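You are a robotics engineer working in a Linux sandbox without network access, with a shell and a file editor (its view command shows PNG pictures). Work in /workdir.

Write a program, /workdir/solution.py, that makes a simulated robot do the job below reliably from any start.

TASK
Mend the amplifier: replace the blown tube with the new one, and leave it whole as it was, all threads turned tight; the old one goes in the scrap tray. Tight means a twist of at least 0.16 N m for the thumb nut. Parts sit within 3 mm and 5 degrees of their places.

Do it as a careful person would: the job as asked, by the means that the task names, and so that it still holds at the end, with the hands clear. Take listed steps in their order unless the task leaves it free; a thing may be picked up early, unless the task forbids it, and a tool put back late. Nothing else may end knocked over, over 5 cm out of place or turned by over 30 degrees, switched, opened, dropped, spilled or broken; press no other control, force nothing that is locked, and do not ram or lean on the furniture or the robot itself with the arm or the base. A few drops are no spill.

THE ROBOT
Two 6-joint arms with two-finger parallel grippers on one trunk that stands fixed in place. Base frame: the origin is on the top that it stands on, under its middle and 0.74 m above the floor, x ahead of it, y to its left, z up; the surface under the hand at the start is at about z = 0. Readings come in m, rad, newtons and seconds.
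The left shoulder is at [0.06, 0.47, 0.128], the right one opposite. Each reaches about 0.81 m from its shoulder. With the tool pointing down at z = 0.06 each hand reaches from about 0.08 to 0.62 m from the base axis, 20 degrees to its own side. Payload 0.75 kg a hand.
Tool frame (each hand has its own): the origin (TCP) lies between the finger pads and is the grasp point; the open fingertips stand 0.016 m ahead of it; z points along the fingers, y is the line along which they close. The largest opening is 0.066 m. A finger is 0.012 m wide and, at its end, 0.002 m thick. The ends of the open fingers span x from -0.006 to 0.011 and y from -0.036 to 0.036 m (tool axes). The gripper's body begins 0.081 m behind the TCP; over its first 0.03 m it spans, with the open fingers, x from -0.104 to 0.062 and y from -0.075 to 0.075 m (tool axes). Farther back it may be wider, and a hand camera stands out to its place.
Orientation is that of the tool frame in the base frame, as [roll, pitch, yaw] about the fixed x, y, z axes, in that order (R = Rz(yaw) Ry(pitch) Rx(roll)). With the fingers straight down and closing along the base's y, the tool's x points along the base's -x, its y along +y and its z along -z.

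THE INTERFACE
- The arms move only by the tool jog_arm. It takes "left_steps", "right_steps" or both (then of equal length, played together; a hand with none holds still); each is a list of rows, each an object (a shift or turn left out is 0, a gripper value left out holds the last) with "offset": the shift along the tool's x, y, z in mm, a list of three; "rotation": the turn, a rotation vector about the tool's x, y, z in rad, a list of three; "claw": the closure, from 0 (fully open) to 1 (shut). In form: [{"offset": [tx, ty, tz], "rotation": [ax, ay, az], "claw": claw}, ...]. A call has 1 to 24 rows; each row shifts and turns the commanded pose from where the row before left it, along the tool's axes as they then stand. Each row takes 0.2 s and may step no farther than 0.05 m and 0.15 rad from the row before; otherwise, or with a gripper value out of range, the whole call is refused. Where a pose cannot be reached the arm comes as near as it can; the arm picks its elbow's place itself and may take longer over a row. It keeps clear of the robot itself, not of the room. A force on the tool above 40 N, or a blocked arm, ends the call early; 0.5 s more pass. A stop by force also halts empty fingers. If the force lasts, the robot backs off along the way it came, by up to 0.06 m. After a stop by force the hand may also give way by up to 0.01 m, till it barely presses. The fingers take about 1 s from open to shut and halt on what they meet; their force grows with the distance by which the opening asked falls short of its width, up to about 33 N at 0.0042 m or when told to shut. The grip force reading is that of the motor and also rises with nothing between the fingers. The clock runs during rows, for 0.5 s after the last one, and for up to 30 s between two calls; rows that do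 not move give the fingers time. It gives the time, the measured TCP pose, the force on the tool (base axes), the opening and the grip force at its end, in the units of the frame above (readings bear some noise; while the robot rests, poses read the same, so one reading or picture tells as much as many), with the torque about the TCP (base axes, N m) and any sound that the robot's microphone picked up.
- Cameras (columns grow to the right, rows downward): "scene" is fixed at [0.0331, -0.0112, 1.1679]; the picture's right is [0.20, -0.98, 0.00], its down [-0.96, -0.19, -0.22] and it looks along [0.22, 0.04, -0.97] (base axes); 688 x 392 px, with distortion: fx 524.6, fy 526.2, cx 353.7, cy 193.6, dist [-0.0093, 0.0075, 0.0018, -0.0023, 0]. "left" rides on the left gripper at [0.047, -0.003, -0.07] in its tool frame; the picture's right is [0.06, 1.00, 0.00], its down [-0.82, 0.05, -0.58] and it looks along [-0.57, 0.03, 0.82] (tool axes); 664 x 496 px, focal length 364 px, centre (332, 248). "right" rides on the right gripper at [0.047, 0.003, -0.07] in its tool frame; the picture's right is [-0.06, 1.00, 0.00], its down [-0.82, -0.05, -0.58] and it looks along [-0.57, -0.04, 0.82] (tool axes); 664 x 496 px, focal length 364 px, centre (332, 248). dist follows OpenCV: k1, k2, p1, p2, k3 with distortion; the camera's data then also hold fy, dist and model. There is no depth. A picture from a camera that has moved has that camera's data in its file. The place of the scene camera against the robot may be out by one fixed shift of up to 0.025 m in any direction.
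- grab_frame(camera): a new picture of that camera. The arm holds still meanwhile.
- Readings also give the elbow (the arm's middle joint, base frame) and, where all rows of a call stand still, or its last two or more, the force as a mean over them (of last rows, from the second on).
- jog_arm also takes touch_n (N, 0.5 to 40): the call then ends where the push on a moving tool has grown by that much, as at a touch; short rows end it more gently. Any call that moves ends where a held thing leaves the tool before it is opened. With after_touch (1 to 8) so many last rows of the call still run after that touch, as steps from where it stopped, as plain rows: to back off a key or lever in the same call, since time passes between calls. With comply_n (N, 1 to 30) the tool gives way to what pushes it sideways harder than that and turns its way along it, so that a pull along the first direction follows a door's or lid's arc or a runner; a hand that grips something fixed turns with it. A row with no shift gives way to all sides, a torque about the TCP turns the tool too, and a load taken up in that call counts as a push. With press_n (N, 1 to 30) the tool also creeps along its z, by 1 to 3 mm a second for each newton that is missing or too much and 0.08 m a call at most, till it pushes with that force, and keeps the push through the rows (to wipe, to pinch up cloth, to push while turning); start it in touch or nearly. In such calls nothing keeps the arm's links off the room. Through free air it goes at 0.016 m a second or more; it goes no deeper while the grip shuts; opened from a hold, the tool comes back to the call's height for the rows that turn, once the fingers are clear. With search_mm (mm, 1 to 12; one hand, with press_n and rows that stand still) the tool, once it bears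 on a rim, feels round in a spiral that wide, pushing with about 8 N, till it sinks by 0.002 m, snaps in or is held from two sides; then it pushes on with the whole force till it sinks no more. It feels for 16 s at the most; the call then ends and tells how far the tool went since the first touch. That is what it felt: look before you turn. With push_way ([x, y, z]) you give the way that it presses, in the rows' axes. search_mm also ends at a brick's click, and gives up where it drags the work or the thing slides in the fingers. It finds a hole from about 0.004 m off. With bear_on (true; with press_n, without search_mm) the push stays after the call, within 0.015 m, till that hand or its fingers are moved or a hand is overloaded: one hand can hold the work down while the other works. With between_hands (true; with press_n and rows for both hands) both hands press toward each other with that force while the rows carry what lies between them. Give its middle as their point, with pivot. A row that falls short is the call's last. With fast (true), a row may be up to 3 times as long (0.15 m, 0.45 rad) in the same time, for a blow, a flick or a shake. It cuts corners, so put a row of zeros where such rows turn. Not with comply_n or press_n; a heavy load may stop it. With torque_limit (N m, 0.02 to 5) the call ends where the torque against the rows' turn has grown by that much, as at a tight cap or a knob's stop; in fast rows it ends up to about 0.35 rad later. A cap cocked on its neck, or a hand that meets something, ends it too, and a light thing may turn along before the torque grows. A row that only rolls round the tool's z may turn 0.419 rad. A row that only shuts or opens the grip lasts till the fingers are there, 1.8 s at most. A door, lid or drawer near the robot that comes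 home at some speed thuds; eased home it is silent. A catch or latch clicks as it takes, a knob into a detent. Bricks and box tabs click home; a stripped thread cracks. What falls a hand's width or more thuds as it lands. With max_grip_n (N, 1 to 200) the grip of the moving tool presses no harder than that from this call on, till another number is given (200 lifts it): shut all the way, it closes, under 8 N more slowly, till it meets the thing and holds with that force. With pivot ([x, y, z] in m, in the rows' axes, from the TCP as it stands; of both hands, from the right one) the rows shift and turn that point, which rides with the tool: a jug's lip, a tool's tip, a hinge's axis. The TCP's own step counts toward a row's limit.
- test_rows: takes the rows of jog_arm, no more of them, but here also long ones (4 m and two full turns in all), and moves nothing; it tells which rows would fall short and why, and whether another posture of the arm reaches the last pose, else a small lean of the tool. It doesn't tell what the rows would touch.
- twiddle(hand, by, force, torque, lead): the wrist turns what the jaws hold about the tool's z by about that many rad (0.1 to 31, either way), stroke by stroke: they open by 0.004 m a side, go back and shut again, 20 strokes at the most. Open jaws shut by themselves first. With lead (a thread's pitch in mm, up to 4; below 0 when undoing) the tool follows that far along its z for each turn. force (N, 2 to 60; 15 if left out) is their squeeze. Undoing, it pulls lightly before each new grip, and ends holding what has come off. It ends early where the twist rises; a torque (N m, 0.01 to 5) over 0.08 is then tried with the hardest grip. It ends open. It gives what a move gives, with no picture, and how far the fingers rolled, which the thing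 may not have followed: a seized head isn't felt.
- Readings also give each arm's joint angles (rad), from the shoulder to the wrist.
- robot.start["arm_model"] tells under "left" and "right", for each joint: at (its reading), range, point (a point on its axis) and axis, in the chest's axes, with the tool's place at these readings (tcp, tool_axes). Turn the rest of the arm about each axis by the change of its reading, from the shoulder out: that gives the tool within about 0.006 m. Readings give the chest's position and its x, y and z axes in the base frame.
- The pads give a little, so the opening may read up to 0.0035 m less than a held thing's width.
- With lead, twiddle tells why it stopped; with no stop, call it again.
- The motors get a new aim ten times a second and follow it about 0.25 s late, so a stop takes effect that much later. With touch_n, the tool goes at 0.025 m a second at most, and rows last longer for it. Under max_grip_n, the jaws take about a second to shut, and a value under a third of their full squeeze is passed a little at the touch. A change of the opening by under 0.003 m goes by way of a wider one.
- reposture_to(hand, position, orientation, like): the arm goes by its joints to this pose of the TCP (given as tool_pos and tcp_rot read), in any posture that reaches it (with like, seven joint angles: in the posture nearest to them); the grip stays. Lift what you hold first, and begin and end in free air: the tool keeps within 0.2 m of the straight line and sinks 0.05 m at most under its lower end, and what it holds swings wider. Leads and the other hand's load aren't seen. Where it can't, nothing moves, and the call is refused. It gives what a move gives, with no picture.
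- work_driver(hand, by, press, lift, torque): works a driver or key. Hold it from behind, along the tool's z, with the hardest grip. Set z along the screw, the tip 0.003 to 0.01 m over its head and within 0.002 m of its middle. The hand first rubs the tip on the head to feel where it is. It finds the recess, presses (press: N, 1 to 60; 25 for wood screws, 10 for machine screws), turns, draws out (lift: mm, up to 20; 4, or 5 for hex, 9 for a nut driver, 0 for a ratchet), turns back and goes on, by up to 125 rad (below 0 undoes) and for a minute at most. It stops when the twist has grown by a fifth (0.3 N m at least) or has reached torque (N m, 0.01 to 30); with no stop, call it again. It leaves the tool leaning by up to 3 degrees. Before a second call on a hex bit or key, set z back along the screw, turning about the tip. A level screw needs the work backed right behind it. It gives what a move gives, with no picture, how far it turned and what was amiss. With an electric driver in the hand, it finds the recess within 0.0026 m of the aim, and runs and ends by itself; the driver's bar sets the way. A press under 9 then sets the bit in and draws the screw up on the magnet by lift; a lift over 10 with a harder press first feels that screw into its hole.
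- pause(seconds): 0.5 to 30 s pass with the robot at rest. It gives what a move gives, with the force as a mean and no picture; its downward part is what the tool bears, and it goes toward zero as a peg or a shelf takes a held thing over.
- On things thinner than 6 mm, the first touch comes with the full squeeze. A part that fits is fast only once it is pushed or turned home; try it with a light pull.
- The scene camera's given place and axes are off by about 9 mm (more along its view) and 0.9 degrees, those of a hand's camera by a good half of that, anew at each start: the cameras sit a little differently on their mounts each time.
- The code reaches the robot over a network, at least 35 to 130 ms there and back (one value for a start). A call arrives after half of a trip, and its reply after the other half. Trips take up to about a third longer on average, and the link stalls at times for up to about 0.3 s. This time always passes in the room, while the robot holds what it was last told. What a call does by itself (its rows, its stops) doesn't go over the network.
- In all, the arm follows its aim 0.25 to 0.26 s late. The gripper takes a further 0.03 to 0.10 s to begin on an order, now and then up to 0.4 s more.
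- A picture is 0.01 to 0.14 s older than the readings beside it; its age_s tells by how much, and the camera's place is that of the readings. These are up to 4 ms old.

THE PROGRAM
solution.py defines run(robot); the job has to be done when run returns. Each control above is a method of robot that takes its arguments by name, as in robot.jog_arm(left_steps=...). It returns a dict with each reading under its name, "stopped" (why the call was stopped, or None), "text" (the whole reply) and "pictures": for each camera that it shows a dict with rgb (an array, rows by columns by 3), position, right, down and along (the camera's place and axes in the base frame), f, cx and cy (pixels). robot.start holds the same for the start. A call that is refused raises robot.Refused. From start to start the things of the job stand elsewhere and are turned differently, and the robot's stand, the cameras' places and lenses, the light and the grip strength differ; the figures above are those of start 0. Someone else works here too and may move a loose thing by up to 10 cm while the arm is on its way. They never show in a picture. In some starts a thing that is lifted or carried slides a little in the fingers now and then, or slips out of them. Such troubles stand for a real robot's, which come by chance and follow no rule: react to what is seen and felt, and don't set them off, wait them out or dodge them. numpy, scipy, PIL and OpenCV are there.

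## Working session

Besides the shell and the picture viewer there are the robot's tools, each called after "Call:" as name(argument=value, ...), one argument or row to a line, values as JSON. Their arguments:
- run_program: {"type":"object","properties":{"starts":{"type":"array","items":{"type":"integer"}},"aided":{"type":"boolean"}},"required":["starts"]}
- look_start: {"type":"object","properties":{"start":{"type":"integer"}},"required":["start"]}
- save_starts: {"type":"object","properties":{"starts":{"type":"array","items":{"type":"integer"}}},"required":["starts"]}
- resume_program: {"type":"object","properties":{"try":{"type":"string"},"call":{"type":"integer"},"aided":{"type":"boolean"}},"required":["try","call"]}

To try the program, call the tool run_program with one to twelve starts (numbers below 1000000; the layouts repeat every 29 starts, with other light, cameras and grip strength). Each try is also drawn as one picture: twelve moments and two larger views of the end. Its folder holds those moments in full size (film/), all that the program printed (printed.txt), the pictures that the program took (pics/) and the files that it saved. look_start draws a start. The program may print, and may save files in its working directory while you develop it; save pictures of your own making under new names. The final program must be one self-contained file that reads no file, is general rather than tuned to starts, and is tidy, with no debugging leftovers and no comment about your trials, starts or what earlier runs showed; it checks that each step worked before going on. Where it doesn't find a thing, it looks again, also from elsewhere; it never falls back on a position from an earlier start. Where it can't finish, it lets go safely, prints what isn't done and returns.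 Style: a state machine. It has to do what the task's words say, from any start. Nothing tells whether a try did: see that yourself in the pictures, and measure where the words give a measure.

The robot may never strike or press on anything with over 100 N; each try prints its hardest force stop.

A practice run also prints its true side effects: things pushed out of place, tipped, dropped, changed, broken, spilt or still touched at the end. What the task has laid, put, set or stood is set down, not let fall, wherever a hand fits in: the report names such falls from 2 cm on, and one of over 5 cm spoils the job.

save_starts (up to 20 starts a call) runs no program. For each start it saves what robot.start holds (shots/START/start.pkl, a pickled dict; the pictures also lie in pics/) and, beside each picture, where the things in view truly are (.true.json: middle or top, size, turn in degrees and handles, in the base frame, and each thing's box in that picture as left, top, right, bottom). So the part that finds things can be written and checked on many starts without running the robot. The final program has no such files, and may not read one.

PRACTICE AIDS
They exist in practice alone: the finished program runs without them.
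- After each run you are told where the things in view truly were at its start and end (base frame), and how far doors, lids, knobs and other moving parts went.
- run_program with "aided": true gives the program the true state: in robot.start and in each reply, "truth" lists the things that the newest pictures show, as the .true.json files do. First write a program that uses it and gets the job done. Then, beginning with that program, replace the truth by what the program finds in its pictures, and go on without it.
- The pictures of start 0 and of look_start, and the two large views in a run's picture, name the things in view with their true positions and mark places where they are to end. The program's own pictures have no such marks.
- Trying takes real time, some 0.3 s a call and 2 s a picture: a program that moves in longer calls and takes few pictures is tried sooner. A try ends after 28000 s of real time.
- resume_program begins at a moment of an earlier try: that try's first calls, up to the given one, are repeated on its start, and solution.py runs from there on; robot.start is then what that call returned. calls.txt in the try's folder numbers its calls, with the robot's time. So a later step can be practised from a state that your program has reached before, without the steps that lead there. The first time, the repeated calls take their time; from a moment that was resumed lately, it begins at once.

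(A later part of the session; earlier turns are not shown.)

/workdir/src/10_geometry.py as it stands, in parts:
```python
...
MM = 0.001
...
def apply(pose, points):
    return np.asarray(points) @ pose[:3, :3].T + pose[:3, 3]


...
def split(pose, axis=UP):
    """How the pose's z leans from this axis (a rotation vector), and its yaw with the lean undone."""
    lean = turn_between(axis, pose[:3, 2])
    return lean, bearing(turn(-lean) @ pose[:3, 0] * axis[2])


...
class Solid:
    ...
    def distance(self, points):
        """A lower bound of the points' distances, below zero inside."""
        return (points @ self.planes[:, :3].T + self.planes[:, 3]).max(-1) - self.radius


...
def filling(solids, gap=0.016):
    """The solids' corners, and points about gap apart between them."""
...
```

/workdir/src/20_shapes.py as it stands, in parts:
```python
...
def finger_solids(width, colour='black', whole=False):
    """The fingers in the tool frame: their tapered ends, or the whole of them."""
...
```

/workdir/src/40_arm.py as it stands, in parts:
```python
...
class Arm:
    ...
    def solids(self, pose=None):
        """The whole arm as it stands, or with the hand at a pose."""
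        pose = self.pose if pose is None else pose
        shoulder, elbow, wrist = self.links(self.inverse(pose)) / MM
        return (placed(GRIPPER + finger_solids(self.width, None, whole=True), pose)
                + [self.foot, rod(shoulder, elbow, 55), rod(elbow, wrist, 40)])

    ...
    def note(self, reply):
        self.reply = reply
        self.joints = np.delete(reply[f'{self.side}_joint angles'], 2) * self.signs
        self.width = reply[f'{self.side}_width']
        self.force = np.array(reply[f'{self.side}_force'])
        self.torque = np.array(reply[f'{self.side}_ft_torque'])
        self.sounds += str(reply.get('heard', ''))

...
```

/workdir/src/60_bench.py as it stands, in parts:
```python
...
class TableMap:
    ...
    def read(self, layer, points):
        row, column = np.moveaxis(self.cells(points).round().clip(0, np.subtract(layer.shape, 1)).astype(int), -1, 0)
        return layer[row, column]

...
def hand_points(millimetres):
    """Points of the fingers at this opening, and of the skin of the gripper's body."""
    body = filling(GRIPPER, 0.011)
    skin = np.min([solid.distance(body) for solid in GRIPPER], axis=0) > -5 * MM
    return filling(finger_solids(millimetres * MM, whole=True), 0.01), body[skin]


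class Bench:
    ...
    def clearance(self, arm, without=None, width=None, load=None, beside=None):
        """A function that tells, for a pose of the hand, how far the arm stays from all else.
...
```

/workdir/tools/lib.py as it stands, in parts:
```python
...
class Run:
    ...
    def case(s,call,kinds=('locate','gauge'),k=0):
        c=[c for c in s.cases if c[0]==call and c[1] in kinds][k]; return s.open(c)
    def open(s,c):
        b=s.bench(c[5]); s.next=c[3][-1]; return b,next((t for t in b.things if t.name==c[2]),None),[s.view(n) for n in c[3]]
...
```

```bash
cd /workdir && tools/seg 030_start301 480 520 2>&1 | cut -c1-260; cat src/20_shapes.py
```

```text
#480 t932 r 3 | [290.3 -93.3 79.5][-14.3 -15.2] hd -49.3 F[0 3 -0] Tz0.18 w22.4
#481 t934 r 3 | [289.0 -90.8 79.0][-14.0 -15.3] hd -52.1 F[2 7 0] Tz0.02 w19.8
#482 t935 r 3 | [289.0 -89.5 78.7][-13.6 -15.3] hd -57.3 F[3 8 -0] Tz0.03 w18.8
#483 t936 r 3 | [287.9 -88.8 78.5][-13.5 -15.3] hd -62.3 F[3 10 -0] Tz0.18 w18.2
#484 t937 r 3 | [288.1 -88.2 79.1][-13.4 -15.3] hd -64.0 F[4 11 -1] Tz0.16 w18.2
#485 t939 r 3 | [279.4 -85.9 79.5][-13.6 -14.7] hd -66.2 F[-1 -2 -1] Tz0.05 w0.0 stopped in row 3 (right hand): the held thing left the tool
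!!! TROUBLE the right hand was stopped: stopped in row 3 (right hand): the held thing left the tool
=== #485 recover left nut
#486 t940 l 1 | [217.8 469.5 281.1][-1.0 -0.7] hd -0.5 F[0 1 -1] Tz0.01 w66.0
#487 t941 r 1 | [279.0 -85.7 79.5][-13.6 -14.7] hd -66.1 F[-1 -2 0] Tz0.02 w11.9
#488 t943 r 8 | [278.6 -85.1 115.8][-13.7 -14.5] hd -65.9 F[2 5 -1] Tz-0.05 w11.9
#489   f214 take_in/align 0.82 n49 chi0.7
=== #489 tighten_nut left nut
#490 t944 r 1 | [279.7 -85.4 116.1][-13.8 -14.8] hd -66.0 F[-0 1 -1] Tz0.06 w34.0
#491 t946 r 5 | [294.5 -99.6 110.6][-15.3 -15.0] hd -44.8 F[1 4 0] Tz-0.04 w34.0
#492   f215 take_in/align 0.78 n121 chi2.0
#492   locate left nut: ok f216 0.97/0.78 n70 of1 [-0.0 125.9 59.0][-0.0 -0.1] yaw -92.3 d0.1mm 0.2deg TRUE-est[-1.0 0.1 0.5] yaw -9 tilt 0
#493 t948 r 6 | [291.7 -97.3 83.0][-14.4 -15.2] hd -44.3 F[1 2 0] Tz-0.03 w34.0
#494 t950 r 3 | [293.0 -99.6 80.5][-14.6 -15.0] hd -44.7 F[0 1 0] Tz0.01 w34.0
#495 t951 r 3 | [291.9 -99.2 82.1][-14.8 -15.0] hd -44.2 F[-1 -2 -0] Tz0.04 w34.0
#496 t954 r 6 g=200 | [291.6 -98.4 81.5][-14.6 -15.2] hd 0.6 F[1 4 1] Tz-0.03 w24.8
#497 t955 r 3 | [291.8 -97.9 82.0][-14.5 -15.2] hd -2.9 F[0 -1 -0] Tz0.26 w24.8
#498 t956 r 3 | [292.0 -97.9 82.1][-14.5 -15.3] hd -5.3 F[1 1 -0] Tz0.20 w24.8
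#499 t957 r 3 | [292.0 -98.0 81.7][-14.6 -15.3] hd -6.9 F[0 -1 0] Tz0.28 w24.8
#500 t958 r 3 | [291.3 -98.2 81.6][-14.6 -15.1] hd -8.4 F[0 -1 1] Tz0.19 w24.8
#501 t960 r 3 | [291.3 -98.2 81.6][-14.6 -15.1] hd -10.8 F[-0 1 -1] Tz0.17 w24.8
#502 t961 r 3 | [291.3 -98.2 81.6][-14.6 -15.1] hd -12.6 F[0 1 -0] Tz0.12 w24.8
#503 t962 r 3 | [290.3 -97.3 81.4][-14.5 -15.0] hd -19.2 F[1 3 0] Tz-0.03 w23.8
#504 t963 r 3 | [289.6 -96.9 81.2][-14.4 -14.9] hd -24.4 F[-1 -1 0] Tz0.15 w22.8
#505 t964 r 3 | [289.6 -96.9 81.2][-14.4 -14.9] hd -29.8 F[-0 0 0] Tz0.12 w22.4
#506 t966 r 3 | [290.3 -97.1 81.5][-14.5 -15.2] hd -34.8 F[-0 0 0] Tz0.31 w22.4
#507 t967 r 3 | [290.3 -97.1 81.5][-14.5 -15.2] hd -36.1 F[1 0 0] Tz0.29 w22.4
#508 t968 r 3 | [290.3 -97.1 81.5][-14.5 -15.2] hd -37.9 F[1 2 -0] Tz0.26 w22.4
#509 t969 r 3 | [290.3 -97.1 81.5][-14.5 -15.2] hd -39.8 F[-0 3 -0] Tz0.22 w22.4
#510 t971 r 3 | [289.9 -96.8 81.6][-14.5 -15.3] hd -41.2 F[2 3 1] Tz0.25 w22.4
#511 t972 r 3 | [289.9 -96.8 81.6][-14.5 -15.3] hd -42.8 F[1 4 -1] Tz0.27 w22.4
#512 t973 r 3 | [290.0 -96.4 81.6][-14.4 -15.3] hd -44.3 F[1 4 0] Tz0.22 w22.4
#513 t974 r 3 | [289.3 -95.9 81.6][-14.3 -15.4] hd -46.1 F[2 4 0] Tz0.29 w22.4
#514 t976 r 3 | [289.4 -95.7 80.6][-14.3 -15.4] hd -47.6 F[2 3 0] Tz0.32 w22.8
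#515 t976 r 1 | [290.8 -97.0 80.7][-14.5 -15.3] hd -50.2 F[0 2 0] Tz0.05 w33.7
#516 t977 r 1 | [290.3 -98.3 80.9][-14.9 -15.1] hd -44.3 F[-1 -2 0] Tz0.00 w33.7
#517 t979 r 6 | [289.8 -97.7 108.9][-15.0 -14.9] hd -44.3 F[1 3 -0] Tz-0.03 w33.7
#518   f217 take_in/align 0.76 n106 chi1.2
#518   locate left nut: ok f218 0.93/0.77 n65 of1 [-0.0 126.0 59.1][-0.1 -0.1] yaw -91.7 d0.1mm 0.6deg TRUE-est[-1.0 0.0 0.4] yaw -14 tilt 0
=== #518 finish None
#519 t982 r 7 | [290.7 -100.7 286.9][-14.6 -15.4] hd -44.6 F[1 0 1] Tz0.00 w33.7
#520 t985 r 12 | [220.4 -471.1 278.1][1.0 -0.9] hd -0.3 F[0 0 -1] Tz-0.03 w33.7
# ---------------------------------------------------------------- shapes
# The amplifier's frame is on the table under the middle socket, x toward the transformers.
# A loose thing's frame is at its foot.  A tube's red stripe faces along its -x.

TABLE_RGB = np.array([116, 145, 112])
DECK = 58 * MM
STUD_Y = 126 * MM
THREAD_PITCH = 1 * MM
THREAD_TURNS = 6

CHASSIS = [
    box((-40, 120), (-150, 150), (8, 58), 'red', 4),
    box((73.7, 98.3), (-109.5, -30.5), (58, 123.5), 'dark'),
    box((73.7, 98.3), (44.5, 105.5), (58, 111.3), 'dark'),
    box((58, 114), (-104, -36), (58, 118)),
    box((58, 114), (49, 101), (58, 106)),
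    lathe([(13.2, 109.7), (13.2, 110)], 'light', (90, 4)),
    lathe([(13.2, 58), (9, 100)], None, (90, 4)),
    box((-41, -40), (-143, 143), (0, 49)),
    box((-53, -40), (10, 85), (22, 44)),
]
STUD = [lathe([(2.75, 0), (2.75, 9.5)], 'light', sides=10)]
TUBE = [
    lathe([(4, 0), (4, 12)], 'dark', sides=8),
    lathe([(9, 4), (9, 12)], sides=8),
    lathe([(15.95, 12), (15.95, 30)], 'dark'),
    lathe([(14.35, 30), (14.35, 70)], 'glass'),
    lathe([(14, 70), (14, 73.5), (13, 78.7), (10.4, 82.9), (6.6, 85.9), (2.4, 87.3)], 'mirror'),
]
UNDER_CAGE = [
    lathe([(16.1, 58), (16.1, 70)], 'light'),
    lathe([(16.1, 58), (16.1, 70)], 'light', (0, -56)),
    lathe([(15.5, 71), (14.3, 135), (6, 145)], None, (0, -56), 10),
    lathe([(11.9, 62), (11.9, 108)], 'light', (0, 56)),
    lathe([(14.3, 58), (14.3, 62)], 'light', (0, 56)),
]
CAGE = [
    box((-29, 29), (-88, 88), (0, 98), 'dark'),
    box((-16, 16), (-140, 140), (0, 2), 'dark'),
    box((-6, 6), (-52, 52), (98, 131)),
]
NUT = [
    lathe([(12.4, 6), (12.4, 15)], 'brass'),
    lathe([(6, 0), (6, 6)], 'brass', sides=10),
    lathe([(3.15, 15), (3.15, 15.05)], 'black', sides=12),
    lathe([(3.15, -0.05), (3.15, 0)], 'black', sides=12),
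]
TRAY = [Solid(corners([lathe([(12.6, z), (12.6, z + 0.1)], None, (x * a, y * b), 12)
                       for x, y, z in ((50, 29, 0), (57.5, 32, 31.5)) for a in (1, -1) for b in (1, -1)]), 'yellow')]
TRAY_WALLS = [box(*sides, (0, 32), 'yellow') for sides in (
    ((-70, -65), (-45, 45)), ((65, 70), (-45, 45)), ((-70, 70), (-45, -40)), ((-70, 70), (40, 45)))]
TRAY_FLOOR = 4 * MM

TUBE_SEAT = flat_pose(0, 0, 0, 59 * MM)
CAGE_SEAT = flat_pose(0, 0, 0, DECK)
NUT_SEATS = dict(left=flat_pose(0, STUD_Y, -90 * DEG, 60 * MM), right=flat_pose(0, -STUD_Y, 90 * DEG, 60 * MM))

# The robot's trunk in the base frame, an arm's foot, and a gripper's body in its tool frame.
TRUNK = [
    lathe([(50, 0), (50, 35)], 'grey'),
    box((-33, 33), (-33, 33), (35, 70)),
    lathe([(30, 70), (25, 100)], sides=8),
    rod((-2, 0, 100), (-69, 0, 300), 16.3, 'dark', 16),
    rod((-67, 0, 295), (-190, 0, 660), 23),
]
FOOT = lathe([(110, 0), (50, 150)], sides=8)
GRIPPER = [
    box((-40, 32), (-75, 75), (-110, -81)),
    box((-106, 0), (-23, 23), (-150, -100)),
    box((32, 62), (-16, 16), (-95, -70)),
    box((-38, 38), (-38, 38), (-235, -110)),
]


def finger_solids(width, colour='black', whole=False):
    """The fingers in the tool frame: their tapered ends, or the whole of them."""
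    layers = [((-0.3, 9.4), (-0.55, 1.1), 14.6), ((-14.9, 18.3), (3.1, 21.0), -30.0)]
    if whole:
        layers += [((-22, 23), (4.5, 27), -47.0), ((-28, -10), (6.3, 27), -70.0)]
    points = np.array([[x, y, z] for xs, ys, z in layers for x in xs for y in ys]) * MM + [0, width / 2, 0]
    return [Solid(points * [1, side, 1], colour) for side in (1, -1)]
```

```bash
cd /workdir && tools/seg 030_start214 335 345 2>&1 | cut -c1-220; cat tools/pics.py; ls runs/030_start214/film; sed -n '300,325p' runs/030_start214/calls.txt | cut -c1-100
```

```text
#335   f195 take_in/align 0.96 n125 chi0.7
#335   locate right nut: ok f196 0.88/0.86 n76 of1 [38.3 -129.4 57.5][-0.1 -0.0] yaw -0.5 d0.6mm 0.3deg TRUE-est[0.7 0.4 1.0] yaw 25 tilt 0
#336 t643 r 1 | [330.2 -344.7 177.1][-0.1 -0.1] hd -59.6 F[1 1 0] Tz-0.01 w33.9
#337 t649 r 24 | [340.1 -359.2 175.8][14.4 3.5] hd 104.5 F[0 1 1] Tz0.02 w33.9
#338 t650 r 1 | [339.3 -359.3 175.8][14.3 3.7] hd 104.6 F[-1 2 -1] Tz-0.02 w33.9
#339 t651 r 4 | [337.7 -359.4 114.2][14.4 3.8] hd 104.4 F[-1 0 1] Tz0.04 w33.9
#340   f197 take_in/align 0.62 n98 chi0.3
#340   locate right nut: ok f198 0.96/0.85 n69 of1 [38.2 -128.8 57.3][0.0 -0.0] yaw -0.5 d0.6mm 0.1deg TRUE-est[0.8 -0.2 1.2] yaw 25 tilt 0
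#341 t653 r 5 | [336.0 -356.6 91.4][14.6 3.8] hd 104.9 F[-2 -0 -1] Tz0.00 w33.9
#342 t654 r 4 | [336.2 -358.1 79.2][14.4 4.1] hd 104.5 F[-4 -1 0] Tz-0.04 w33.9
#343 t656 r 3 | [340.0 -357.6 80.7][14.5 3.2] hd 104.4 F[-1 -0 0] Tz-0.03 w33.8
#344 t657 r 3 | [338.1 -357.9 80.4][14.6 3.7] hd 104.6 F[3 -0 2] Tz-0.01 w33.9
#345 t658 r 2 g=200 | [338.1 -357.9 80.4][14.6 3.7] hd 104.6 F[0 -1 1] Tz0.05 w23.4
# pics.py cols scale [crop x0,y0,x1,y1|-] RUNglob call|fN ... [RUNglob ...]
exec(open('/workdir/tools/lib.py').read())
cols=int(sys.argv[1]); sc=float(sys.argv[2]); cr=sys.argv[3]; ims=[]
for a in sys.argv[4:]:
    if 'start' in a: d=glob.glob('/workdir/runs/'+a)[0]; r=None; continue
    if a[0]=='f': im=cv2.imread(f'{d}/fit{int(a[1:]):03d}.jpg'); parts=[im[:,i:i+664] for i in range(0,im.shape[1],664)]
    else:
        r=r or Run(d); im=r.picture([i for i,m in enumerate(r.views) if m['call']==int(a)][0])['rgb'][...,::-1]; im=(255*(im/255)**0.7).astype(np.uint8)
        parts=[im if im.shape[0]==496 else cv2.copyMakeBorder(cv2.resize(im,(664,378)),0,118,0,0,cv2.BORDER_CONSTANT)]
    for im in parts:
        if cr!='-': x0,y0,x1,y1=map(int,cr.split(',')); im=im[y0:y1,x0:x1]
        im=cv2.resize(im,None,fx=sc,fy=sc,interpolation=cv2.INTER_AREA if sc<1 else cv2.INTER_CUBIC); cv2.putText(im,d.split('start')[-1]+':'+a,(3,14),0,0.5,(0,255,255),1); ims.append(im)
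save(ims,cols)
00_0s.png
01_35s.png
02_83s.png
03_130s.png
04_187s.png
05_254s.png
06_388s.png
07_494s.png
08_628s.png
09_741s.png
10_866s.png
11_1011s.png
300 593.3 s jog_arm
301 595.0 s jog_arm
302 595.1 s grab_frame
303 597.2 s jog_arm
304 598.6 s jog_arm
305 599.9 s jog_arm
306 600.7 s jog_arm
307 601.5 s jog_arm
308 602.3 s jog_arm
309 604.5 s jog_arm
310 604.6 s grab_frame
311 606.3 s jog_arm
312 607.5 s jog_arm
313 607.6 s grab_frame
314 613.0 s jog_arm
315 613.1 s grab_frame
316 615.1 s jog_arm
317 617.5 s jog_arm
318 617.6 s grab_frame
319 619.4 s jog_arm
320 620.6 s jog_arm
321 622.1 s jog_arm
322 623.3 s jog_arm
323 624.2 s jog_arm
324 625.0 s jog_arm
325 626.0 s jog_arm
```

```bash
cd /workdir && python3 tools/pics.py 2 0.9 - 030_start214 282 302 318 340 2>&1 | tail -3
```

```text
(no output)
```

View /workdir/view/a.png

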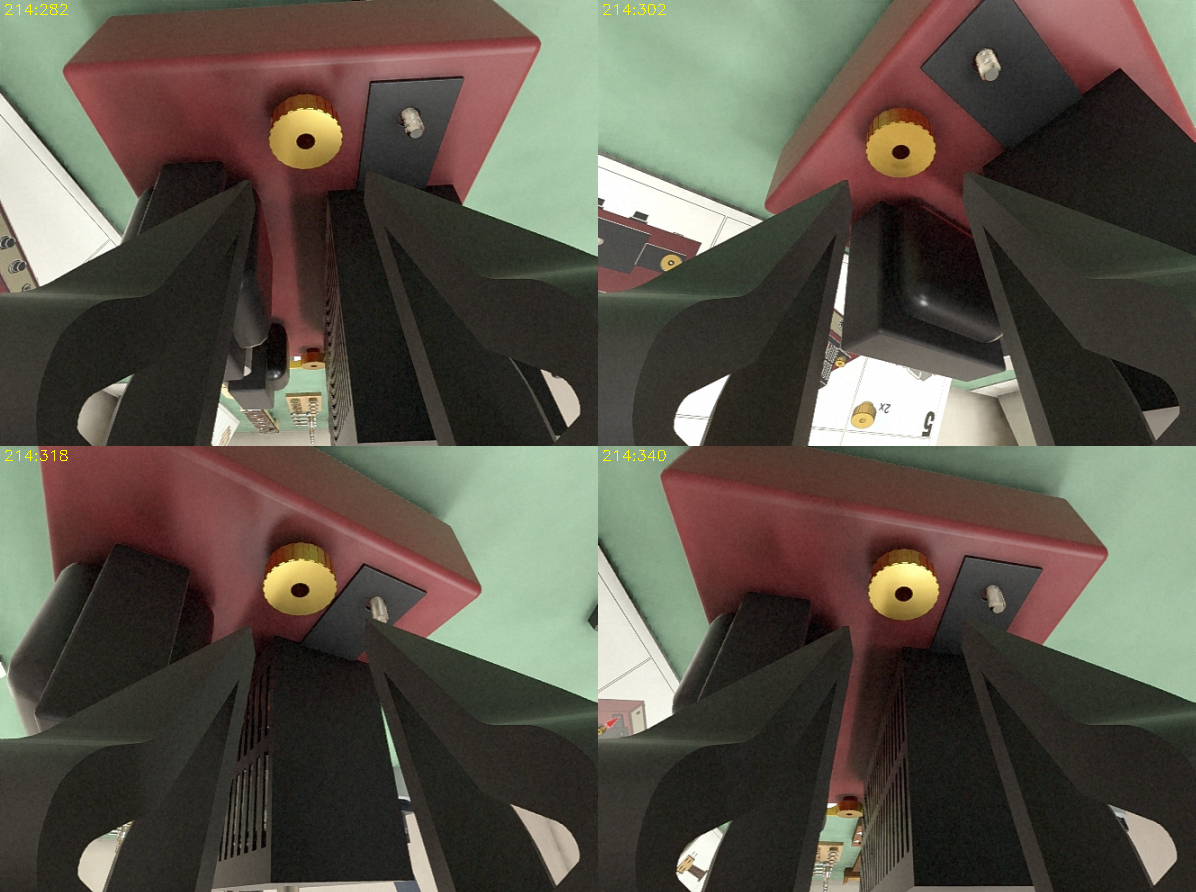

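```bash
cd /workdir && cat tools/lib.py; cat src/60_bench.py
```

```text
import glob,pickle,sys
exec(''.join(open(f).read() for f in sorted(glob.glob('/workdir/src/*.py'))))
np.set_printoptions(precision=1,suppress=True,linewidth=200)
class Fake:
    def __init__(s,start): s.start=start
def load(d): return pickle.load(open(d+'/log.pkl','rb'))
import os,json
import io,zlib
GRID=TableMap().grid
_P={}
def PTS(n,t):
    if n not in _P: _P[n]=filling(t.solids)
    return _P[n]
class Run:
    def __init__(s,g):
        s.d=glob.glob(f'/workdir/runs/{g}')[0] if '/' not in g else g; s.log=load(s.d); s.__dict__.update(pickle.load(open(s.d+'/dev.pkl','rb'))); s.name=s.d.split('/')[-1]
    def bench(s,blob):
        u=pickle.Unpickler(io.BytesIO(zlib.decompress(blob))); u.persistent_load=lambda n:s if n=='robot' else globals().get(n.replace('OLD_','').replace('NEW_','')); o=u.load()
        b=o[3].bench if isinstance(o,tuple) else o
        for a in b.arms: a.foot=FOOT.moved(frame(None,a.shoulder*[1,1,0]))
        for t in b.things: t.points=PTS(t.name,t)
        return o
    def picture(s,no):
        m=s.views[no]; p=dict(s.log[m['log']][2]['pictures'][m['side']]); p['rgb']=cv2.imdecode(p['rgb'],1); return p
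    def view(s,no):
        m=s.views[no]; v=View(s.picture(no)); v.pose,v.exact,v.no=m['pose'],m['exact'],no; v.hidden=np.frombuffer(zlib.decompress(m['hid']),np.uint8).reshape(v.hidden.shape).copy(); return v
    def grab_frame(s,camera): return dict(pictures={camera:s.picture(s.next)})
    def case(s,call,kinds=('locate','gauge'),k=0):
        c=[c for c in s.cases if c[0]==call and c[1] in kinds][k]; return s.open(c)
    def open(s,c):
        b=s.bench(c[5]); s.next=c[3][-1]; return b,next((t for t in b.things if t.name==c[2]),None),[s.view(n) for n in c[3]]
    def truth(s,no,b,th):
        """(centre in amp frame, entry)"""
        amp=None
        for n,kw,o in s.log[:s.views[no]['log']+1]:
            t=o.get('truth') or []; t=t['things'] if isinstance(t,dict) else t
            for x in t:
                if x['name']=='tube amplifier': amp=np.r_[np.subtract(x['centre'][:2],(.034,0)),0]
        n={'cage':'tube cage'}.get(th.name,th.name.replace('left ','').replace('right ',''))
        m=[(x['centre']-amp,x) for x in t if x['name']==n and amp is not None]
        return min(m,key=lambda e:norm(e[0]-apply(inv(b.amplifier),th.centre)) if th.local is not None else 0) if m else (None,None)
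def overlay(v,solids,pose,others=(),im=None):
    if im is None: im=np.ascontiguousarray((255*(v.image[...,::-1].clip(0,255)/255)**0.7).astype(np.uint8))
    camera=inv(pose)@v.pose; P,N,C=v.outline(camera,solids,placed(others,inv(pose)))
    if len(P):
        px=v.pixels(apply(inv(camera),P)); off,ok=v.find_edges(px,unit((N@camera[:3,:3])[:,:2]),C,3)
        for u,g in zip(px,ok&(abs(off)<1.5)): cv2.circle(im,tuple(np.round(u).astype(int)),1,(255,255,0) if g else (255,0,255),-1)
    return cv2.copyMakeBorder(im,0,496-im.shape[0],0,0,cv2.BORDER_CONSTANT)[:,:664]
def save(ims,cols,sc=1,name='a'):
    ims=[cv2.resize(i,None,fx=sc,fy=sc,interpolation=cv2.INTER_AREA if sc<1 else cv2.INTER_CUBIC) for i in ims]
    while len(ims)%cols: ims.append(ims[0]*0)
    cv2.imwrite(f'/workdir/view/{name}.png',np.vstack([np.hstack(ims[i:i+cols]) for i in range(0,len(ims),cols)]))
def crop(v,c,M,mid,r,n=300):
    u=v.pixels(apply(inv(c),mid)); k=n/2/(r*v.focal/norm(apply(inv(c),mid)))
    im=cv2.warpAffine((255*(v.image[...,::-1].clip(0,255)/255)**0.7).astype(np.uint8),np.array([[k,0,n/2-u[0]*k],[0,k,n/2-u[1]*k]]),(n,n),flags=cv2.INTER_CUBIC)
    P,N,C=v.outline(c,M)
    if len(P):
        px=v.pixels(apply(inv(c),P)); off,ok=v.find_edges(px,unit((N@c[:3,:3])[:,:2]),C,3)
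        for q,g in zip(px,ok&(abs(off)<1.5)): cv2.circle(im,tuple(np.round((q-u)*k+n/2).astype(int)),1,(255,255,0) if g else (255,0,255),-1)
    return im

def ps(T): l,h=split(T,-UP); return '%s t%.0f h%.0f'%((T[:3,3]/MM).round().astype(int).tolist(),norm(l)/DEG,h/DEG)
def why(arm,pose,without=None,width=None,load=None,B=None):
    b=B or job.bench; S=b.solids(without); f,body=hand_points(round((width or arm.width)/MM)); o=[]
    for n,P in (('fing',apply(pose,f)),('body',apply(pose,body)),('load',apply(pose@load.local,load.points) if load else None),('fore',np.linspace(*arm.links(arm.inverse(pose))[1:],6))):
        if P is not None:
            d,k=min((x.distance(P).min(),k) for k,x in enumerate(S)); o.append('%s z%.0f leaf%.0f %.0f@%s'%(n,P[:,2].min()/MM,np.maximum(b.table.read(b.table.leaflet_room(),P),P[:,2]-.27).min()/MM,d/MM,(S[k].middle/MM).round()))
    print(ps(pose),'q',np.round(arm.inverse(pose),2).tolist(),*o,sep=' | ')

def tmap(b):
    t=b.table; m=np.zeros((*t.bare.shape,3),np.uint8); m[t.ever_bare]=(0,70,0); m[t.bare]=(0,170,0); m[t.leaflet_room()<1e-4]=(255,255,255); m[t.cover(b.solids())]+=np.uint8((0,0,150))
    return m[::-1,::-1]
# ---------------------------------------------------------------- the bench

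class TableMap:
    """Where the table was seen bare, and where the leaflets stand."""

    PITCH = 2.5 * MM

    def __init__(self):
        self.grid = table_grid((-0.15, 0.7), (-0.7, 0.7), self.PITCH)
        self.bare, self.ever_bare, self.paper = np.zeros((3, *self.grid.shape[:2]), bool)

    def cells(self, points):
        return (points[..., :2] - self.grid[0, 0, :2]) / self.PITCH

    def read(self, layer, points):
        row, column = np.moveaxis(self.cells(points).round().clip(0, np.subtract(layer.shape, 1)).astype(int), -1, 0)
        return layer[row, column]

    def cover(self, solids, eye=100 * UP, margin=0):
        """The cells that these solids hide from an eye."""
        mask = np.zeros(self.bare.shape, np.uint8)
        for solid in solids:
            shadow = eye + (solid.points - eye) * eye[2] / np.maximum(eye[2] - solid.points[:, 2:], 0.02)
            paint_hull(mask, self.cells(shadow)[:, ::-1], margin + round(solid.radius / self.PITCH))
        return mask > 0

    def room(self, free):
        """Each cell's distance from the nearest one that is not free."""
        return cv2.distanceTransform(free.astype(np.uint8), cv2.DIST_L2, 5) * self.PITCH

    def note(self, view, solids):
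        eye, pixels = view.pose[:3, 3], view.project(self.grid)
        seen = view.shows(pixels) & (norm(self.grid - eye, axis=-1) < 3 * eye[2])
        green = seen & (sample(view.maps['green'], pixels) > 0.5)
        seen &= ~self.cover(solids, eye, 3)
        self.bare = green | self.bare & ~seen
        self.ever_bare |= green
        self.paper |= seen & (sample(view.maps['white'], pixels) > 0.5)

    def leaflet_room(self):
        """Each cell's distance from the leaflets and from the unknown at the map's rim."""
        paper = cv2.GaussianBlur((self.paper & ~self.ever_bare).astype(np.float32), (0, 0), 0.02 / self.PITCH) > 0.4
        _, patch, stats, _ = cv2.connectedComponentsWithStats(paper.astype(np.uint8))
        paper &= stats[patch, 4] > (0.08 / self.PITCH) ** 2
        return self.room(~paper & (abs(self.grid).max(2) < 0.64))


@functools.lru_cache
def hand_points(millimetres):
    """Points of the fingers at this opening, and of the skin of the gripper's body."""
    body = filling(GRIPPER, 0.011)
    skin = np.min([solid.distance(body) for solid in GRIPPER], axis=0) > -5 * MM
    return filling(finger_solids(millimetres * MM, whole=True), 0.01), body[skin]


class Bench:
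    """What is known of the things on the table, and the looks that keep it true."""

    def __init__(self, robot):
        self.robot, self.calibration, self.table = robot, Calibration(), TableMap()
        self.arms = self.left, self.right = [Arm(robot, side, self.calibration) for side in ('left', 'right')]
        self.nuts = [Nut(f'{arm.side} thumb nut', NUT, arm, NUT_SEATS[arm.side]) for arm in self.arms]
        self.cage = Cage('cage', CAGE, self.right, CAGE_SEAT)
        self.old = BlownTube('blown tube', TUBE, self.right, TUBE_SEAT)
        self.new = Tube('new tube', TUBE, self.right, TUBE_SEAT, seated=False)
        self.tray = Tray('scrap tray', TRAY, self.left, seated=False)
        self.things = [*self.nuts, self.cage, self.old, self.new, self.tray]
        self.sighted = False

    @property
    def amplifier(self):
        return self.calibration.amplifier

    def other(self, arm):
        return self.left if arm is self.right else self.right

    # ---- solids

    def fitted(self):
        """The loose things that now count as parts of the amplifier."""
        return [thing for thing in (*self.nuts, self.cage)
                if thing.seated and not thing.holder and (thing is self.cage or thing.tight)]

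    def landmarks(self, without=None):
        """The amplifier as it now is, in its own frame."""
        parts = [solid for thing in self.fitted() if thing is not without for solid in placed(thing.solids, thing.local)]
        studs = [solid for nut in self.nuts if not nut.seated for solid in placed(STUD, nut.seat)]
        return CHASSIS + ([] if self.cage.near_seat(0.02, 0.03) else UNDER_CAGE) + studs + parts

    def loose(self, without=None):
        left_out = [without, *self.fitted()]
        if self.cage.near_seat(0.02, 0.03):
            left_out += [tube for tube in (self.old, self.new) if tube.seated]
        return [solid for thing in self.things if thing not in left_out and thing.local is not None
                for solid in thing.obstacle()]

    def solids(self, without=None):
        return placed(self.landmarks(without), self.amplifier) + TRUNK + self.loose(without)

    def floor(self, point):
        return DECK * (CHASSIS[0].distance(apply(inv(self.amplifier), point * [1, 1, 0] + UP * DECK / 2)) < 0)

    # ---- looks

    def align(self, view, camera, least_score=0.5):
        """Correct the calibration by the amplifier's outline; camera(x) is the camera's pose."""
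        others = placed(TRUNK + self.loose(), inv(self.amplifier))
        view.exact = self.calibration.update(
            view, self.landmarks(), lambda x: inv(flat_pose(*x[:3])) @ camera(x), least_score, others=others)
        view.pose = camera(self.calibration.x)

    def seek(self, view, camera):
        """Seek the amplifier anew.  The things beside it stay where they are."""
        before = self.calibration.x.copy(), self.calibration.cov.copy()
        beside = [(thing, thing.pose) for thing in self.things
                  if thing.local is not None and not thing.holder and not self.floor(thing.centre)]
        for pose in amplifier_guesses(view, self.landmarks()):
            self.calibration.set_amplifier(pose, 0.02)
            self.align(view, camera, 0.6)
            if view.exact:
                self.sighted = True
                break
            self.calibration.x, self.calibration.cov = map(np.copy, before)
        for thing, pose in beside:
            thing.pose = pose

    def take_in(self, view, camera, seek):
        if self.sighted:
            self.align(view, camera)
        if seek and not view.exact:
            self.seek(view, camera)

    def look(self, arm, at_other_hand=False, seek=False):
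        """A picture of a hand's camera."""
        view = arm.view_of(self.robot.grab_frame(camera=arm.side)['pictures'][arm.side])
        view.hidden = view.cover(placed(finger_solids(arm.width, whole=True), arm.pose)
                                 + ([] if at_other_hand else self.other(arm).solids()), 4)
        self.take_in(view, lambda x: arm.forward(arm.joints + arm.offsets(x)) @ arm.mount(x), seek)
        if self.sighted and not seek:
            self.table.note(view, self.solids() + self.other(arm).solids())
        return view

    def overview(self, seek=False):
        """A picture of the scene camera, which the trunk helps to place as long as the amplifier cannot."""
        view = View(self.robot.grab_frame(camera='scene')['pictures']['scene'])
        stated, arms = view.pose, self.left.solids() + self.right.solids()

        def camera(x):
            return stated @ step_pose(x[self.calibration.index['scene']])

        view.pose = camera(self.calibration.x)
        view.hidden = view.cover(arms, 5)
        if not self.sighted:
            self.calibration.update(view, TRUNK, camera, 0.55)
            view.pose = camera(self.calibration.x)
        self.take_in(view, camera, seek)
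        if view.exact and not seek:
            self.table.note(view, self.solids() + arms)
        return view

    def guesses(self, thing, views, others, within):
        """Poses in which the thing would explain patches of its colour, the likeliest first."""
        warm = ('brass', 'yellow')
        alike = [s for s in others if s.colour != 'red' and (s.colour in warm) == (thing.COLOUR in warm)]
        size = norm(thing.points - thing.middle, axis=1).max()
        shifts = table_grid((-0.5, 0.51), (-0.5, 0.51), 1 / 16).reshape(-1, 3) * size
        found = []
        for view in views:
            mask = (view.maps[thing.COLOUR] > 0.5) & (view.hidden + view.cover(alike, 2) == 0)
            mask = cv2.morphologyEx(mask.astype(np.uint8), cv2.MORPH_OPEN, np.ones((3, 3)))
            for (area, pixel), floor in itertools.product(blobs(mask, 12)[:30], (0, DECK)):
                at = view.on_plane(pixel, floor + thing.middle[2])
                share = area * (norm(at - view.pose[:3, 3]) / size / view.focal) ** 2
                strayed = thing.local is not None and norm((at - thing.centre)[:2]) > within + size / 2
                if strayed or not (0.15 < share < 4 and -0.15 < at[0] < 0.56 and abs(at[1]) < 0.56):
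                    continue
                near = [s for s in others if s.distance(at) < size + 0.1]
                for rest in thing.RESTS:
                    height = floor + (rest @ thing.middle)[2] - (thing.points @ rest[2]).min()
                    centre = view.on_plane(pixel, height)
                    borne = self.floor(centre + shifts) == floor
                    if borne.any():
                        pose = frame(rest, centre - rest @ thing.middle)
                        merit = merits(views, thing.solids, pose, shifts[borne], near)
                        found.append((merit.max() + 0.05 * (rest[2, 2] > 0.99), shifted(pose, shifts[borne][merit.argmax()])))
        return [pose for merit, pose in sorted(found, key=lambda guess: -guess[0])[:6] if merit > 0.2]

    def stands_out(self, thing, pose, view, others):
        """Whether most of the thing is in the picture, with the table or known things round it."""
        solids, scale = placed(thing.solids, pose), view.focal / norm(pose[:3, 3] - view.pose[:3, 3])
        ring = view.cover(solids, int(3 + 0.012 * scale)) > view.cover(solids, int(1 + 4 * MM * scale)) + view.hidden
        return (view.share(apply(pose, thing.points)) > 0.5 and ring.any()
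                and np.maximum(view.maps['green'], view.cover(others, 1))[ring].mean() > 0.6)

    def locate(self, thing, views, within=0.0):
        """Find a thing at rest where it was, or within this distance of there."""
        others, found = self.solids(thing), []

        def weigh(guess, moved, askew=False):
            flat, shown = thing.settled(guess), views
            start, turns = (guess, (6 + 8 * askew,) * 3) if askew or flat is None else (flat, (1, 1, 6))
            if len(views) > 3:
                shown = sorted(views, key=lambda view: view.merits(thing.solids, start, np.zeros((1, 3)), others))[-3:]
            fit = fit_thing(shown, thing.solids, start, turns, (4, 4, 2), others)
            if (fit.score < thing.LEAST_SCORE or fit.merit < 0.2 + 0.1 * moved or fit.count < 12
                    or not thing.resembles(shown[-1], fit.pose)):
                return
            if not moved or (min(s.distance(apply(fit.pose, thing.middle)) for s in others) > -4 * MM
                             and any(self.stands_out(thing, fit.pose, view, others) for view in shown)):
                favour = -0.12 if askew else 0.1 * (start[2, 2] > 0.99)
                found.append((fit.score + fit.merit + favour - 0.12 * moved, fit, moved))
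                found.sort(key=lambda entry: -entry[0])

        if thing.local is not None:
            weigh(thing.pose, False)
            for twin in thing.twins(thing.pose):
                weigh(twin, True)
        if within and not any(fit.score > 0.8 for _, fit, _ in found):
            for guess in self.guesses(thing, views, others, within):
                weigh(guess, True)
        if within and found and found[0][1].score < 0.75:
            weigh(found[0][1].pose, found[0][2], askew=True)
        if found:
            _, fit, moved = found[0]
            thing.pose = fit.pose
            thing.study(views, moved)
        return bool(found)

    def gauge(self, thing, views, sideways=0.7):
        """Measure how a held thing sits in the fingers, between which it may have slid or turned."""
        hand, others, found = thing.holder.pose, self.solids(thing), []
        pads = np.array([3, 0, 8]) * MM
        for swing, slide, wide in ((0, 0, 1), (0, 0, 2.5), (0, 10, 2), (14, 0, 2), (-14, 0, 2),
                                   (28, 0, 2), (-28, 0, 2), (0, 22, 2)):
            slid = drawn_up(hand, -slide * MM) @ swung(thing.centred(), (0, swing * DEG, 0), pads)
            guess = slid if wide > 1 else thing.pose
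            fit = fit_thing(views, thing.solids, guess, (1 + wide, 3.5 * wide, 1 + wide),
                            (sideways + 2 * wide, sideways, sideways + 2 * wide), others, hand, tries=round(3 * wide))
            found.append((fit.score + fit.merit - 0.05 * wide - 0.002 * (abs(swing) + 2 * slide), fit))
            if fit.score > 0.8:
                break
        fit = max(found, key=lambda entry: entry[0])[1]
        if fit.score < thing.LEAST_SCORE or fit.count < 12:
            return False
        thing.pose = fit.pose
        thing.study(views, moved=False)
        return True

    # ---- room

    def clearance(self, arm, without=None, width=None, load=None, beside=None):
        """A function that tells, for a pose of the hand, how far the arm stays from all else.

        beside are solids that stand in for the other arm.
        """
        solids = self.solids(without) + (self.other(arm).solids() if beside is None else beside)
        fingers, body = hand_points(round((width or arm.width) / MM))
        tips = np.vstack([fingers, apply(load.local, load.points)]) if load else fingers
        allowance = np.r_[np.full(len(tips), 6 * MM), np.zeros(len(body)), np.full(6, -0.04)]
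        allowance[:len(fingers)] *= ramp(fingers[:, 2], -0.04, 0)
        clutter = np.r_[np.zeros(len(tips)), np.full(len(body) + 6, 0.024)]
        hand, table, leaflets = np.vstack([fingers, body]), self.table, self.table.leaflet_room()

        def room(pose):
            points = np.vstack([apply(pose, tips), apply(pose, body), np.linspace(*arm.links(arm.inverse(pose))[1:], 6)])
            least = np.minimum(points[:, 2] - clutter * ~table.read(table.ever_bare, points),
                               np.maximum(table.read(leaflets, points), points[:, 2] - 0.27))
            for solid in solids:
                near = ((points - solid.middle) ** 2).sum(1) < (solid.size + 0.07) ** 2
                least[near] = np.minimum(least[near], solid.distance(points[near]))
            return min((least + allowance).min(), arm.own_room(pose, hand))
        return room

    def spots(self, thing):
        """Poses in which a held thing can stand free on the table or the deck, the handiest first."""
        table, (body, *rest) = self.table, self.solids(thing)
        deck = table.room(table.cover([body])) > 4 * MM
        taken = table.cover(rest) | table.cover(self.loose(thing), margin=8)
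        room = table.room((table.bare & ~table.cover([body], margin=1) | deck) & ~taken)
        stride, yaws = (6, circle(12)) if thing is self.cage else (2, [0.0])
        cells = table.grid[::stride, ::stride][room[::stride, ::stride] > 0.015]
        cells[:, 2] = self.floor(cells)
        reaches = [norm(cells[:, :2] - arm.shoulder[:2], axis=1) for arm in (thing.arm, thing.holder)]
        effort = (norm(cells - thing.pose[:3, 3], axis=1) + 0.5 * reaches[0] * (thing is self.cage)
                  + 3 * sum(abs(reach - reach.clip(0.24, thing.REACH)) for reach in reaches)
                  + 0.4 * ramp(norm(cells, axis=1), 0.15, 0.09))
        costs = []
        for yaw in yaws:
            least = table.read(room, cells[:, None] + apply(flat_pose(0, 0, yaw), thing.points)).min(1)
            costs.append(np.where(least > 7 * MM, effort + 0.05 * abs(yaw) - 0.25 * ramp(least, 0, thing.ROOM), np.inf))
        costs = np.array(costs)
        for apart in np.linspace(0.012, 0.06, 50):
            if not np.isfinite(costs).any():
                return
            k, i = np.unravel_index(costs.argmin(), costs.shape)
            yield flat_pose(*cells[i, :2], yaws[k], cells[i, 2])
            costs[k, norm(cells - cells[i], axis=1) < apart] = np.inf
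```

```bash
cd /workdir && cat > tools/t50.py <<'E'
exec(open('/workdir/tools/lib.py').read())
r=Run('030_start214')
for call,nxt in ((282,284),(302,304),(302,305),(318,320),(318,321),(318,322),(340,342),(340,344)):
    b,th,v=r.case(call); arm=b.right; arm.note(r.log[nxt][2]); pose=arm.pose
    S=b.solids(th); f,body=hand_points(34); f=filling(finger_solids(.034,whole=True),0.003)
    print(nxt,'room %.1f'%(b.clearance(arm,th,.034,beside=[])(pose)/MM),arm.force,arm.torque*100)
    for n,P in (('f',f),('b',body)):
        Q=apply(pose,P)
        for d,k in sorted((x.distance(Q).min(),k) for k,x in enumerate(S))[:3]:
            i=S[k].distance(Q).argmin(); print('   ',n,'%.1f'%(d/MM),'solid',apply(inv(b.amplifier),S[k].middle)/MM,'tool pt',P[i]/MM,'amp pt',apply(inv(b.amplifier),Q[i])/MM)
E
python3 tools/t50.py 2>&1 | tail -60
```

```text
284 room 10.8 [-1.3 -0.3 -0.4] [ 0. -9. -1.]
    f 5.1 solid [40.  0. 33.] tool pt [ 9.4 18.1 14.6] amp pt [  21.9 -136.    63.1]
    f 5.2 solid [ 0.8 -0.1 58.9] tool pt [ 9.4 18.1 14.6] amp pt [  21.9 -136.    63.1]
    f 10.8 solid [ 86.  -70.   90.8] tool pt [-22. -44. -47.] amp pt [  83.6 -120.3  130.8]
    b 14.7 solid [  0.8  -0.  172.4] tool pt [-106.   23. -100.] amp pt [ 15.  -54.3 203.6]
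    b 24.3 solid [  0.8  -0.1 106.9] tool pt [-40.   -9.4 -81. ] amp pt [  48.7 -112.4  168.3]
    b 36.6 solid [ 86.  -70.   90.8] tool pt [ -8.5  -9.4 -81. ] amp pt [  49.4 -142.8  160.1]
304 room 4.0 [-6.6 -2.5 12.2] [71. 38. 26.]
    f 4.0 solid [  0.8  -0.1 106.9] tool pt [-22.  44. -47.] amp pt [ 13.4 -92.1 134.2]
    f 6.3 solid [ 0.8 -0.1 58.9] tool pt [ 9.4 18.1 14.6] amp pt [  22.6 -119.7   66.3]
    f 8.3 solid [40.  0. 33.] tool pt [  9.4 -18.1  14.6] amp pt [  48.6 -144.9   66.3]
    b 7.7 solid [  0.8  -0.1 106.9] tool pt [  5.  75. -81.] amp pt [-33.4 -95.8 159.5]
    b 12.7 solid [  0.8  -0.  172.4] tool pt [-40.  75. -81.] amp pt [ -3.2 -64.7 171.8]
    b 39.6 solid [ 86.  -70.   90.8] tool pt [ -8.5  -9.4 -81. ] amp pt [  36.1 -145.3  163.1]
305 room 4.0 [-2.8 -0.9 16.6] [81. 67. 26.]
    f 4.0 solid [  0.8  -0.1 106.9] tool pt [-22.  44. -47.] amp pt [ 13.8 -92.1 134. ]
    f 6.2 solid [ 0.8 -0.1 58.9] tool pt [ 9.4 18.1 14.6] amp pt [  22.9 -119.9   66.2]
    f 8.2 solid [40.  0. 33.] tool pt [  9.4 -18.1  14.6] amp pt [  48.8 -145.1   66.2]
    b 7.7 solid [  0.8  -0.1 106.9] tool pt [  5.  75. -81.] amp pt [-33.  -95.7 159.5]
    b 12.7 solid [  0.8  -0.  172.4] tool pt [-40.  75. -81.] amp pt [ -2.7 -64.7 171.7]
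    b 39.6 solid [ 86.  -70.   90.8] tool pt [ -8.5  -9.4 -81. ] amp pt [  36.5 -145.3  163.1]
320 room 3.2 [-1.5 -0.2  1.5] [9. 3. 9.]
    f 1.7 solid [ 86.  -70.   90.8] tool pt [-14.9 -38.  -30. ] amp pt [  72.2 -110.   125.2]
    f 6.5 solid [ 86. -70.  88.] tool pt [-14.  -36.7 -27.2] amp pt [  70.9 -110.5  122.2]
    f 14.9 solid [ 0.8 -0.1 58.9] tool pt [ 9.4 16.5 14.6] amp pt [  28.2 -142.9   74.9]
    b 27.2 solid [  0.8  -0.1 106.9] tool pt [-40.  -18.8 -81. ] amp pt [  53.2 -115.3  181.8]
    b 29.7 solid [  0.8  -0.  172.4] tool pt [ -92.8  -23.  -100. ] amp pt [ 35.8 -76.5 218.6]
    b 35.0 solid [ 86.  -70.   90.8] tool pt [ 27.5 -75.  -81. ] amp pt [ 133.3 -141.6  157.3]
321 room 5.1 [-8.  -4.8 12.6] [ 49. -70.   4.]
    f 2.1 solid [ 86.  -70.   90.8] tool pt [-18.  -40.6 -37.4] amp pt [  73.8 -111.6  124.7]
    f 7.5 solid [40. -0. 33.] tool pt [ 9.4 18.1 14.6] amp pt [  27.9 -147.5   65.5]
    f 7.6 solid [ 86. -70.  88.] tool pt [-18.  -40.6 -37.4] amp pt [  73.8 -111.6  124.7]
    b 25.3 solid [  0.8  -0.  172.4] tool pt [-106.   -14.4 -100. ] amp pt [ 19.3 -74.7 214.2]
    b 30.8 solid [ 86.  -70.   90.8] tool pt [ 14. -75. -81.] amp pt [ 126.4 -132.8  154.3]
    b 30.9 solid [  0.8  -0.1 106.9] tool pt [-40.  -18.8 -81. ] amp pt [  52.  -119.   172.9]
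322 room 4.8 [-11.4  -7.1  17.8] [ 85. -99.   8.]
    f 1.8 solid [ 86.  -70.   90.8] tool pt [-18.  -40.6 -37.4] amp pt [  74.2 -111.3  124.8]
    f 7.3 solid [ 86. -70.  88.] tool pt [-18.  -40.6 -37.4] amp pt [  74.2 -111.3  124.8]
    f 7.5 solid [40. -0. 33.] tool pt [ 9.4 18.1 14.6] amp pt [  28.3 -147.1   65.5]
    b 25.4 solid [  0.8  -0.  172.4] tool pt [-106.   -14.4 -100. ] amp pt [ 19.6 -74.5 214.3]
    b 30.7 solid [  0.8  -0.1 106.9] tool pt [-40.  -18.8 -81. ] amp pt [  52.3 -118.8  173. ]
    b 31.0 solid [ 86.  -70.   90.8] tool pt [ 14. -75. -81.] amp pt [ 126.7 -132.7  154.5]
342 room 3.7 [-3.5 -1.4  0.4] [  3. -13.  -4.]
    f 3.7 solid [ 86.  -70.   90.8] tool pt [-20.6 -42.3 -43.1] amp pt [  76.7 -113.2  126. ]
    f 4.6 solid [40.  0. 33.] tool pt [  9.4 -18.1  14.6] amp pt [  56.5 -132.9   62.6]
    f 4.7 solid [ 0.8 -0.1 58.9] tool pt [ 9.4 18.1 14.6] amp pt [  21.4 -141.9   62.8]
    b 14.4 solid [  0.8  -0.  172.4] tool pt [-106.    14.4 -100. ] amp pt [  5.4 -61.4 203.3]
    b 22.2 solid [  0.8  -0.1 106.9] tool pt [-40.  -18.8 -81. ] amp pt [  52.  -110.3  167.7]
    b 32.3 solid [ 86.  -70.   90.8] tool pt [  5. -75. -81.] amp pt [ 117.2 -138.4  155.8]
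344 room 4.0 [ 2.7 -0.3  2. ] [ 1.  4. -1.]
    f 4.0 solid [ 86.  -70.   90.8] tool pt [-20.6 -42.3 -43.1] amp pt [  78.3 -113.   127.5]
    f 5.8 solid [40.  0. 33.] tool pt [ 9.4 18.1 14.6] amp pt [  23.5 -141.6   63.8]
    f 6.2 solid [ 0.8 -0.1 58.9] tool pt [ 1.5 16.8 14.6] amp pt [  22.9 -133.9   65.8]
    b 15.5 solid [  0.8  -0.  172.4] tool pt [-106.   23. -100.] amp pt [ -1.9 -63.9 204.4]
    b 23.6 solid [  0.8  -0.1 106.9] tool pt [-40.  -18.8 -81. ] amp pt [  53.3 -110.3  169. ]
    b 33.9 solid [ 86.  -70.   90.8] tool pt [  5. -75. -81.] amp pt [ 118.6 -138.3  157.4]
```

```bash
cd /workdir && cat > tools/tight <<'E'
#!/usr/bin/env python3
# twist sequences of each tightening
import sys,glob,re
for d in sorted(glob.glob('/workdir/runs/'+sys.argv[1])):
    for part in open(d+'/dev.txt').read().split('=== '):
        if part.split()[1:2]==['tighten_nut']:
            L=[l for l in part.split('\n') if ' Tz' in l]; k=next((i for i,l in enumerate(L) if 'g=200' in l),None)
            if k is None: continue
            L=[l for l in L[k:] if float(re.search(r' w([\d.]+)',l)[1])<30]
            tz=[round(100*float(re.search(r'Tz(-?[\d.]+)',l)[1])) for l in L]; P=[[float(x) for x in re.search(r'\| \[([^\]]*)',l)[1].split()] for l in L]
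            hd=[float(re.search(r'hd (-?[\d.]+)',l)[1]) for l in L]
            j=next((i for i,t in enumerate(tz) if t>=10),len(tz)); y=re.findall(r'TRUE-est\S+ \S+ \S+ yaw (-?\d+)',part)
            print(d.split('/')[-1][:3]+'/'+d.split('start')[-1],part.split()[2][0]+L[0].split()[2],'n%d'%j,*tz[j:],'| w',re.search(r' w([\d.]+)',L[-1])[1],'creep',[round(b-a) for a,b in zip(P[0],P[-1])],'z%.0f'%P[0][2],'roll%.0f'%((hd[0]-hd[-1])%360),'nut%.0f'%((int(y[0])-int(y[-1]))%360) if y else '')
E
chmod +x tools/tight; tools/tight '030*'; tools/tight '025*'
```

```text
(no output)
```

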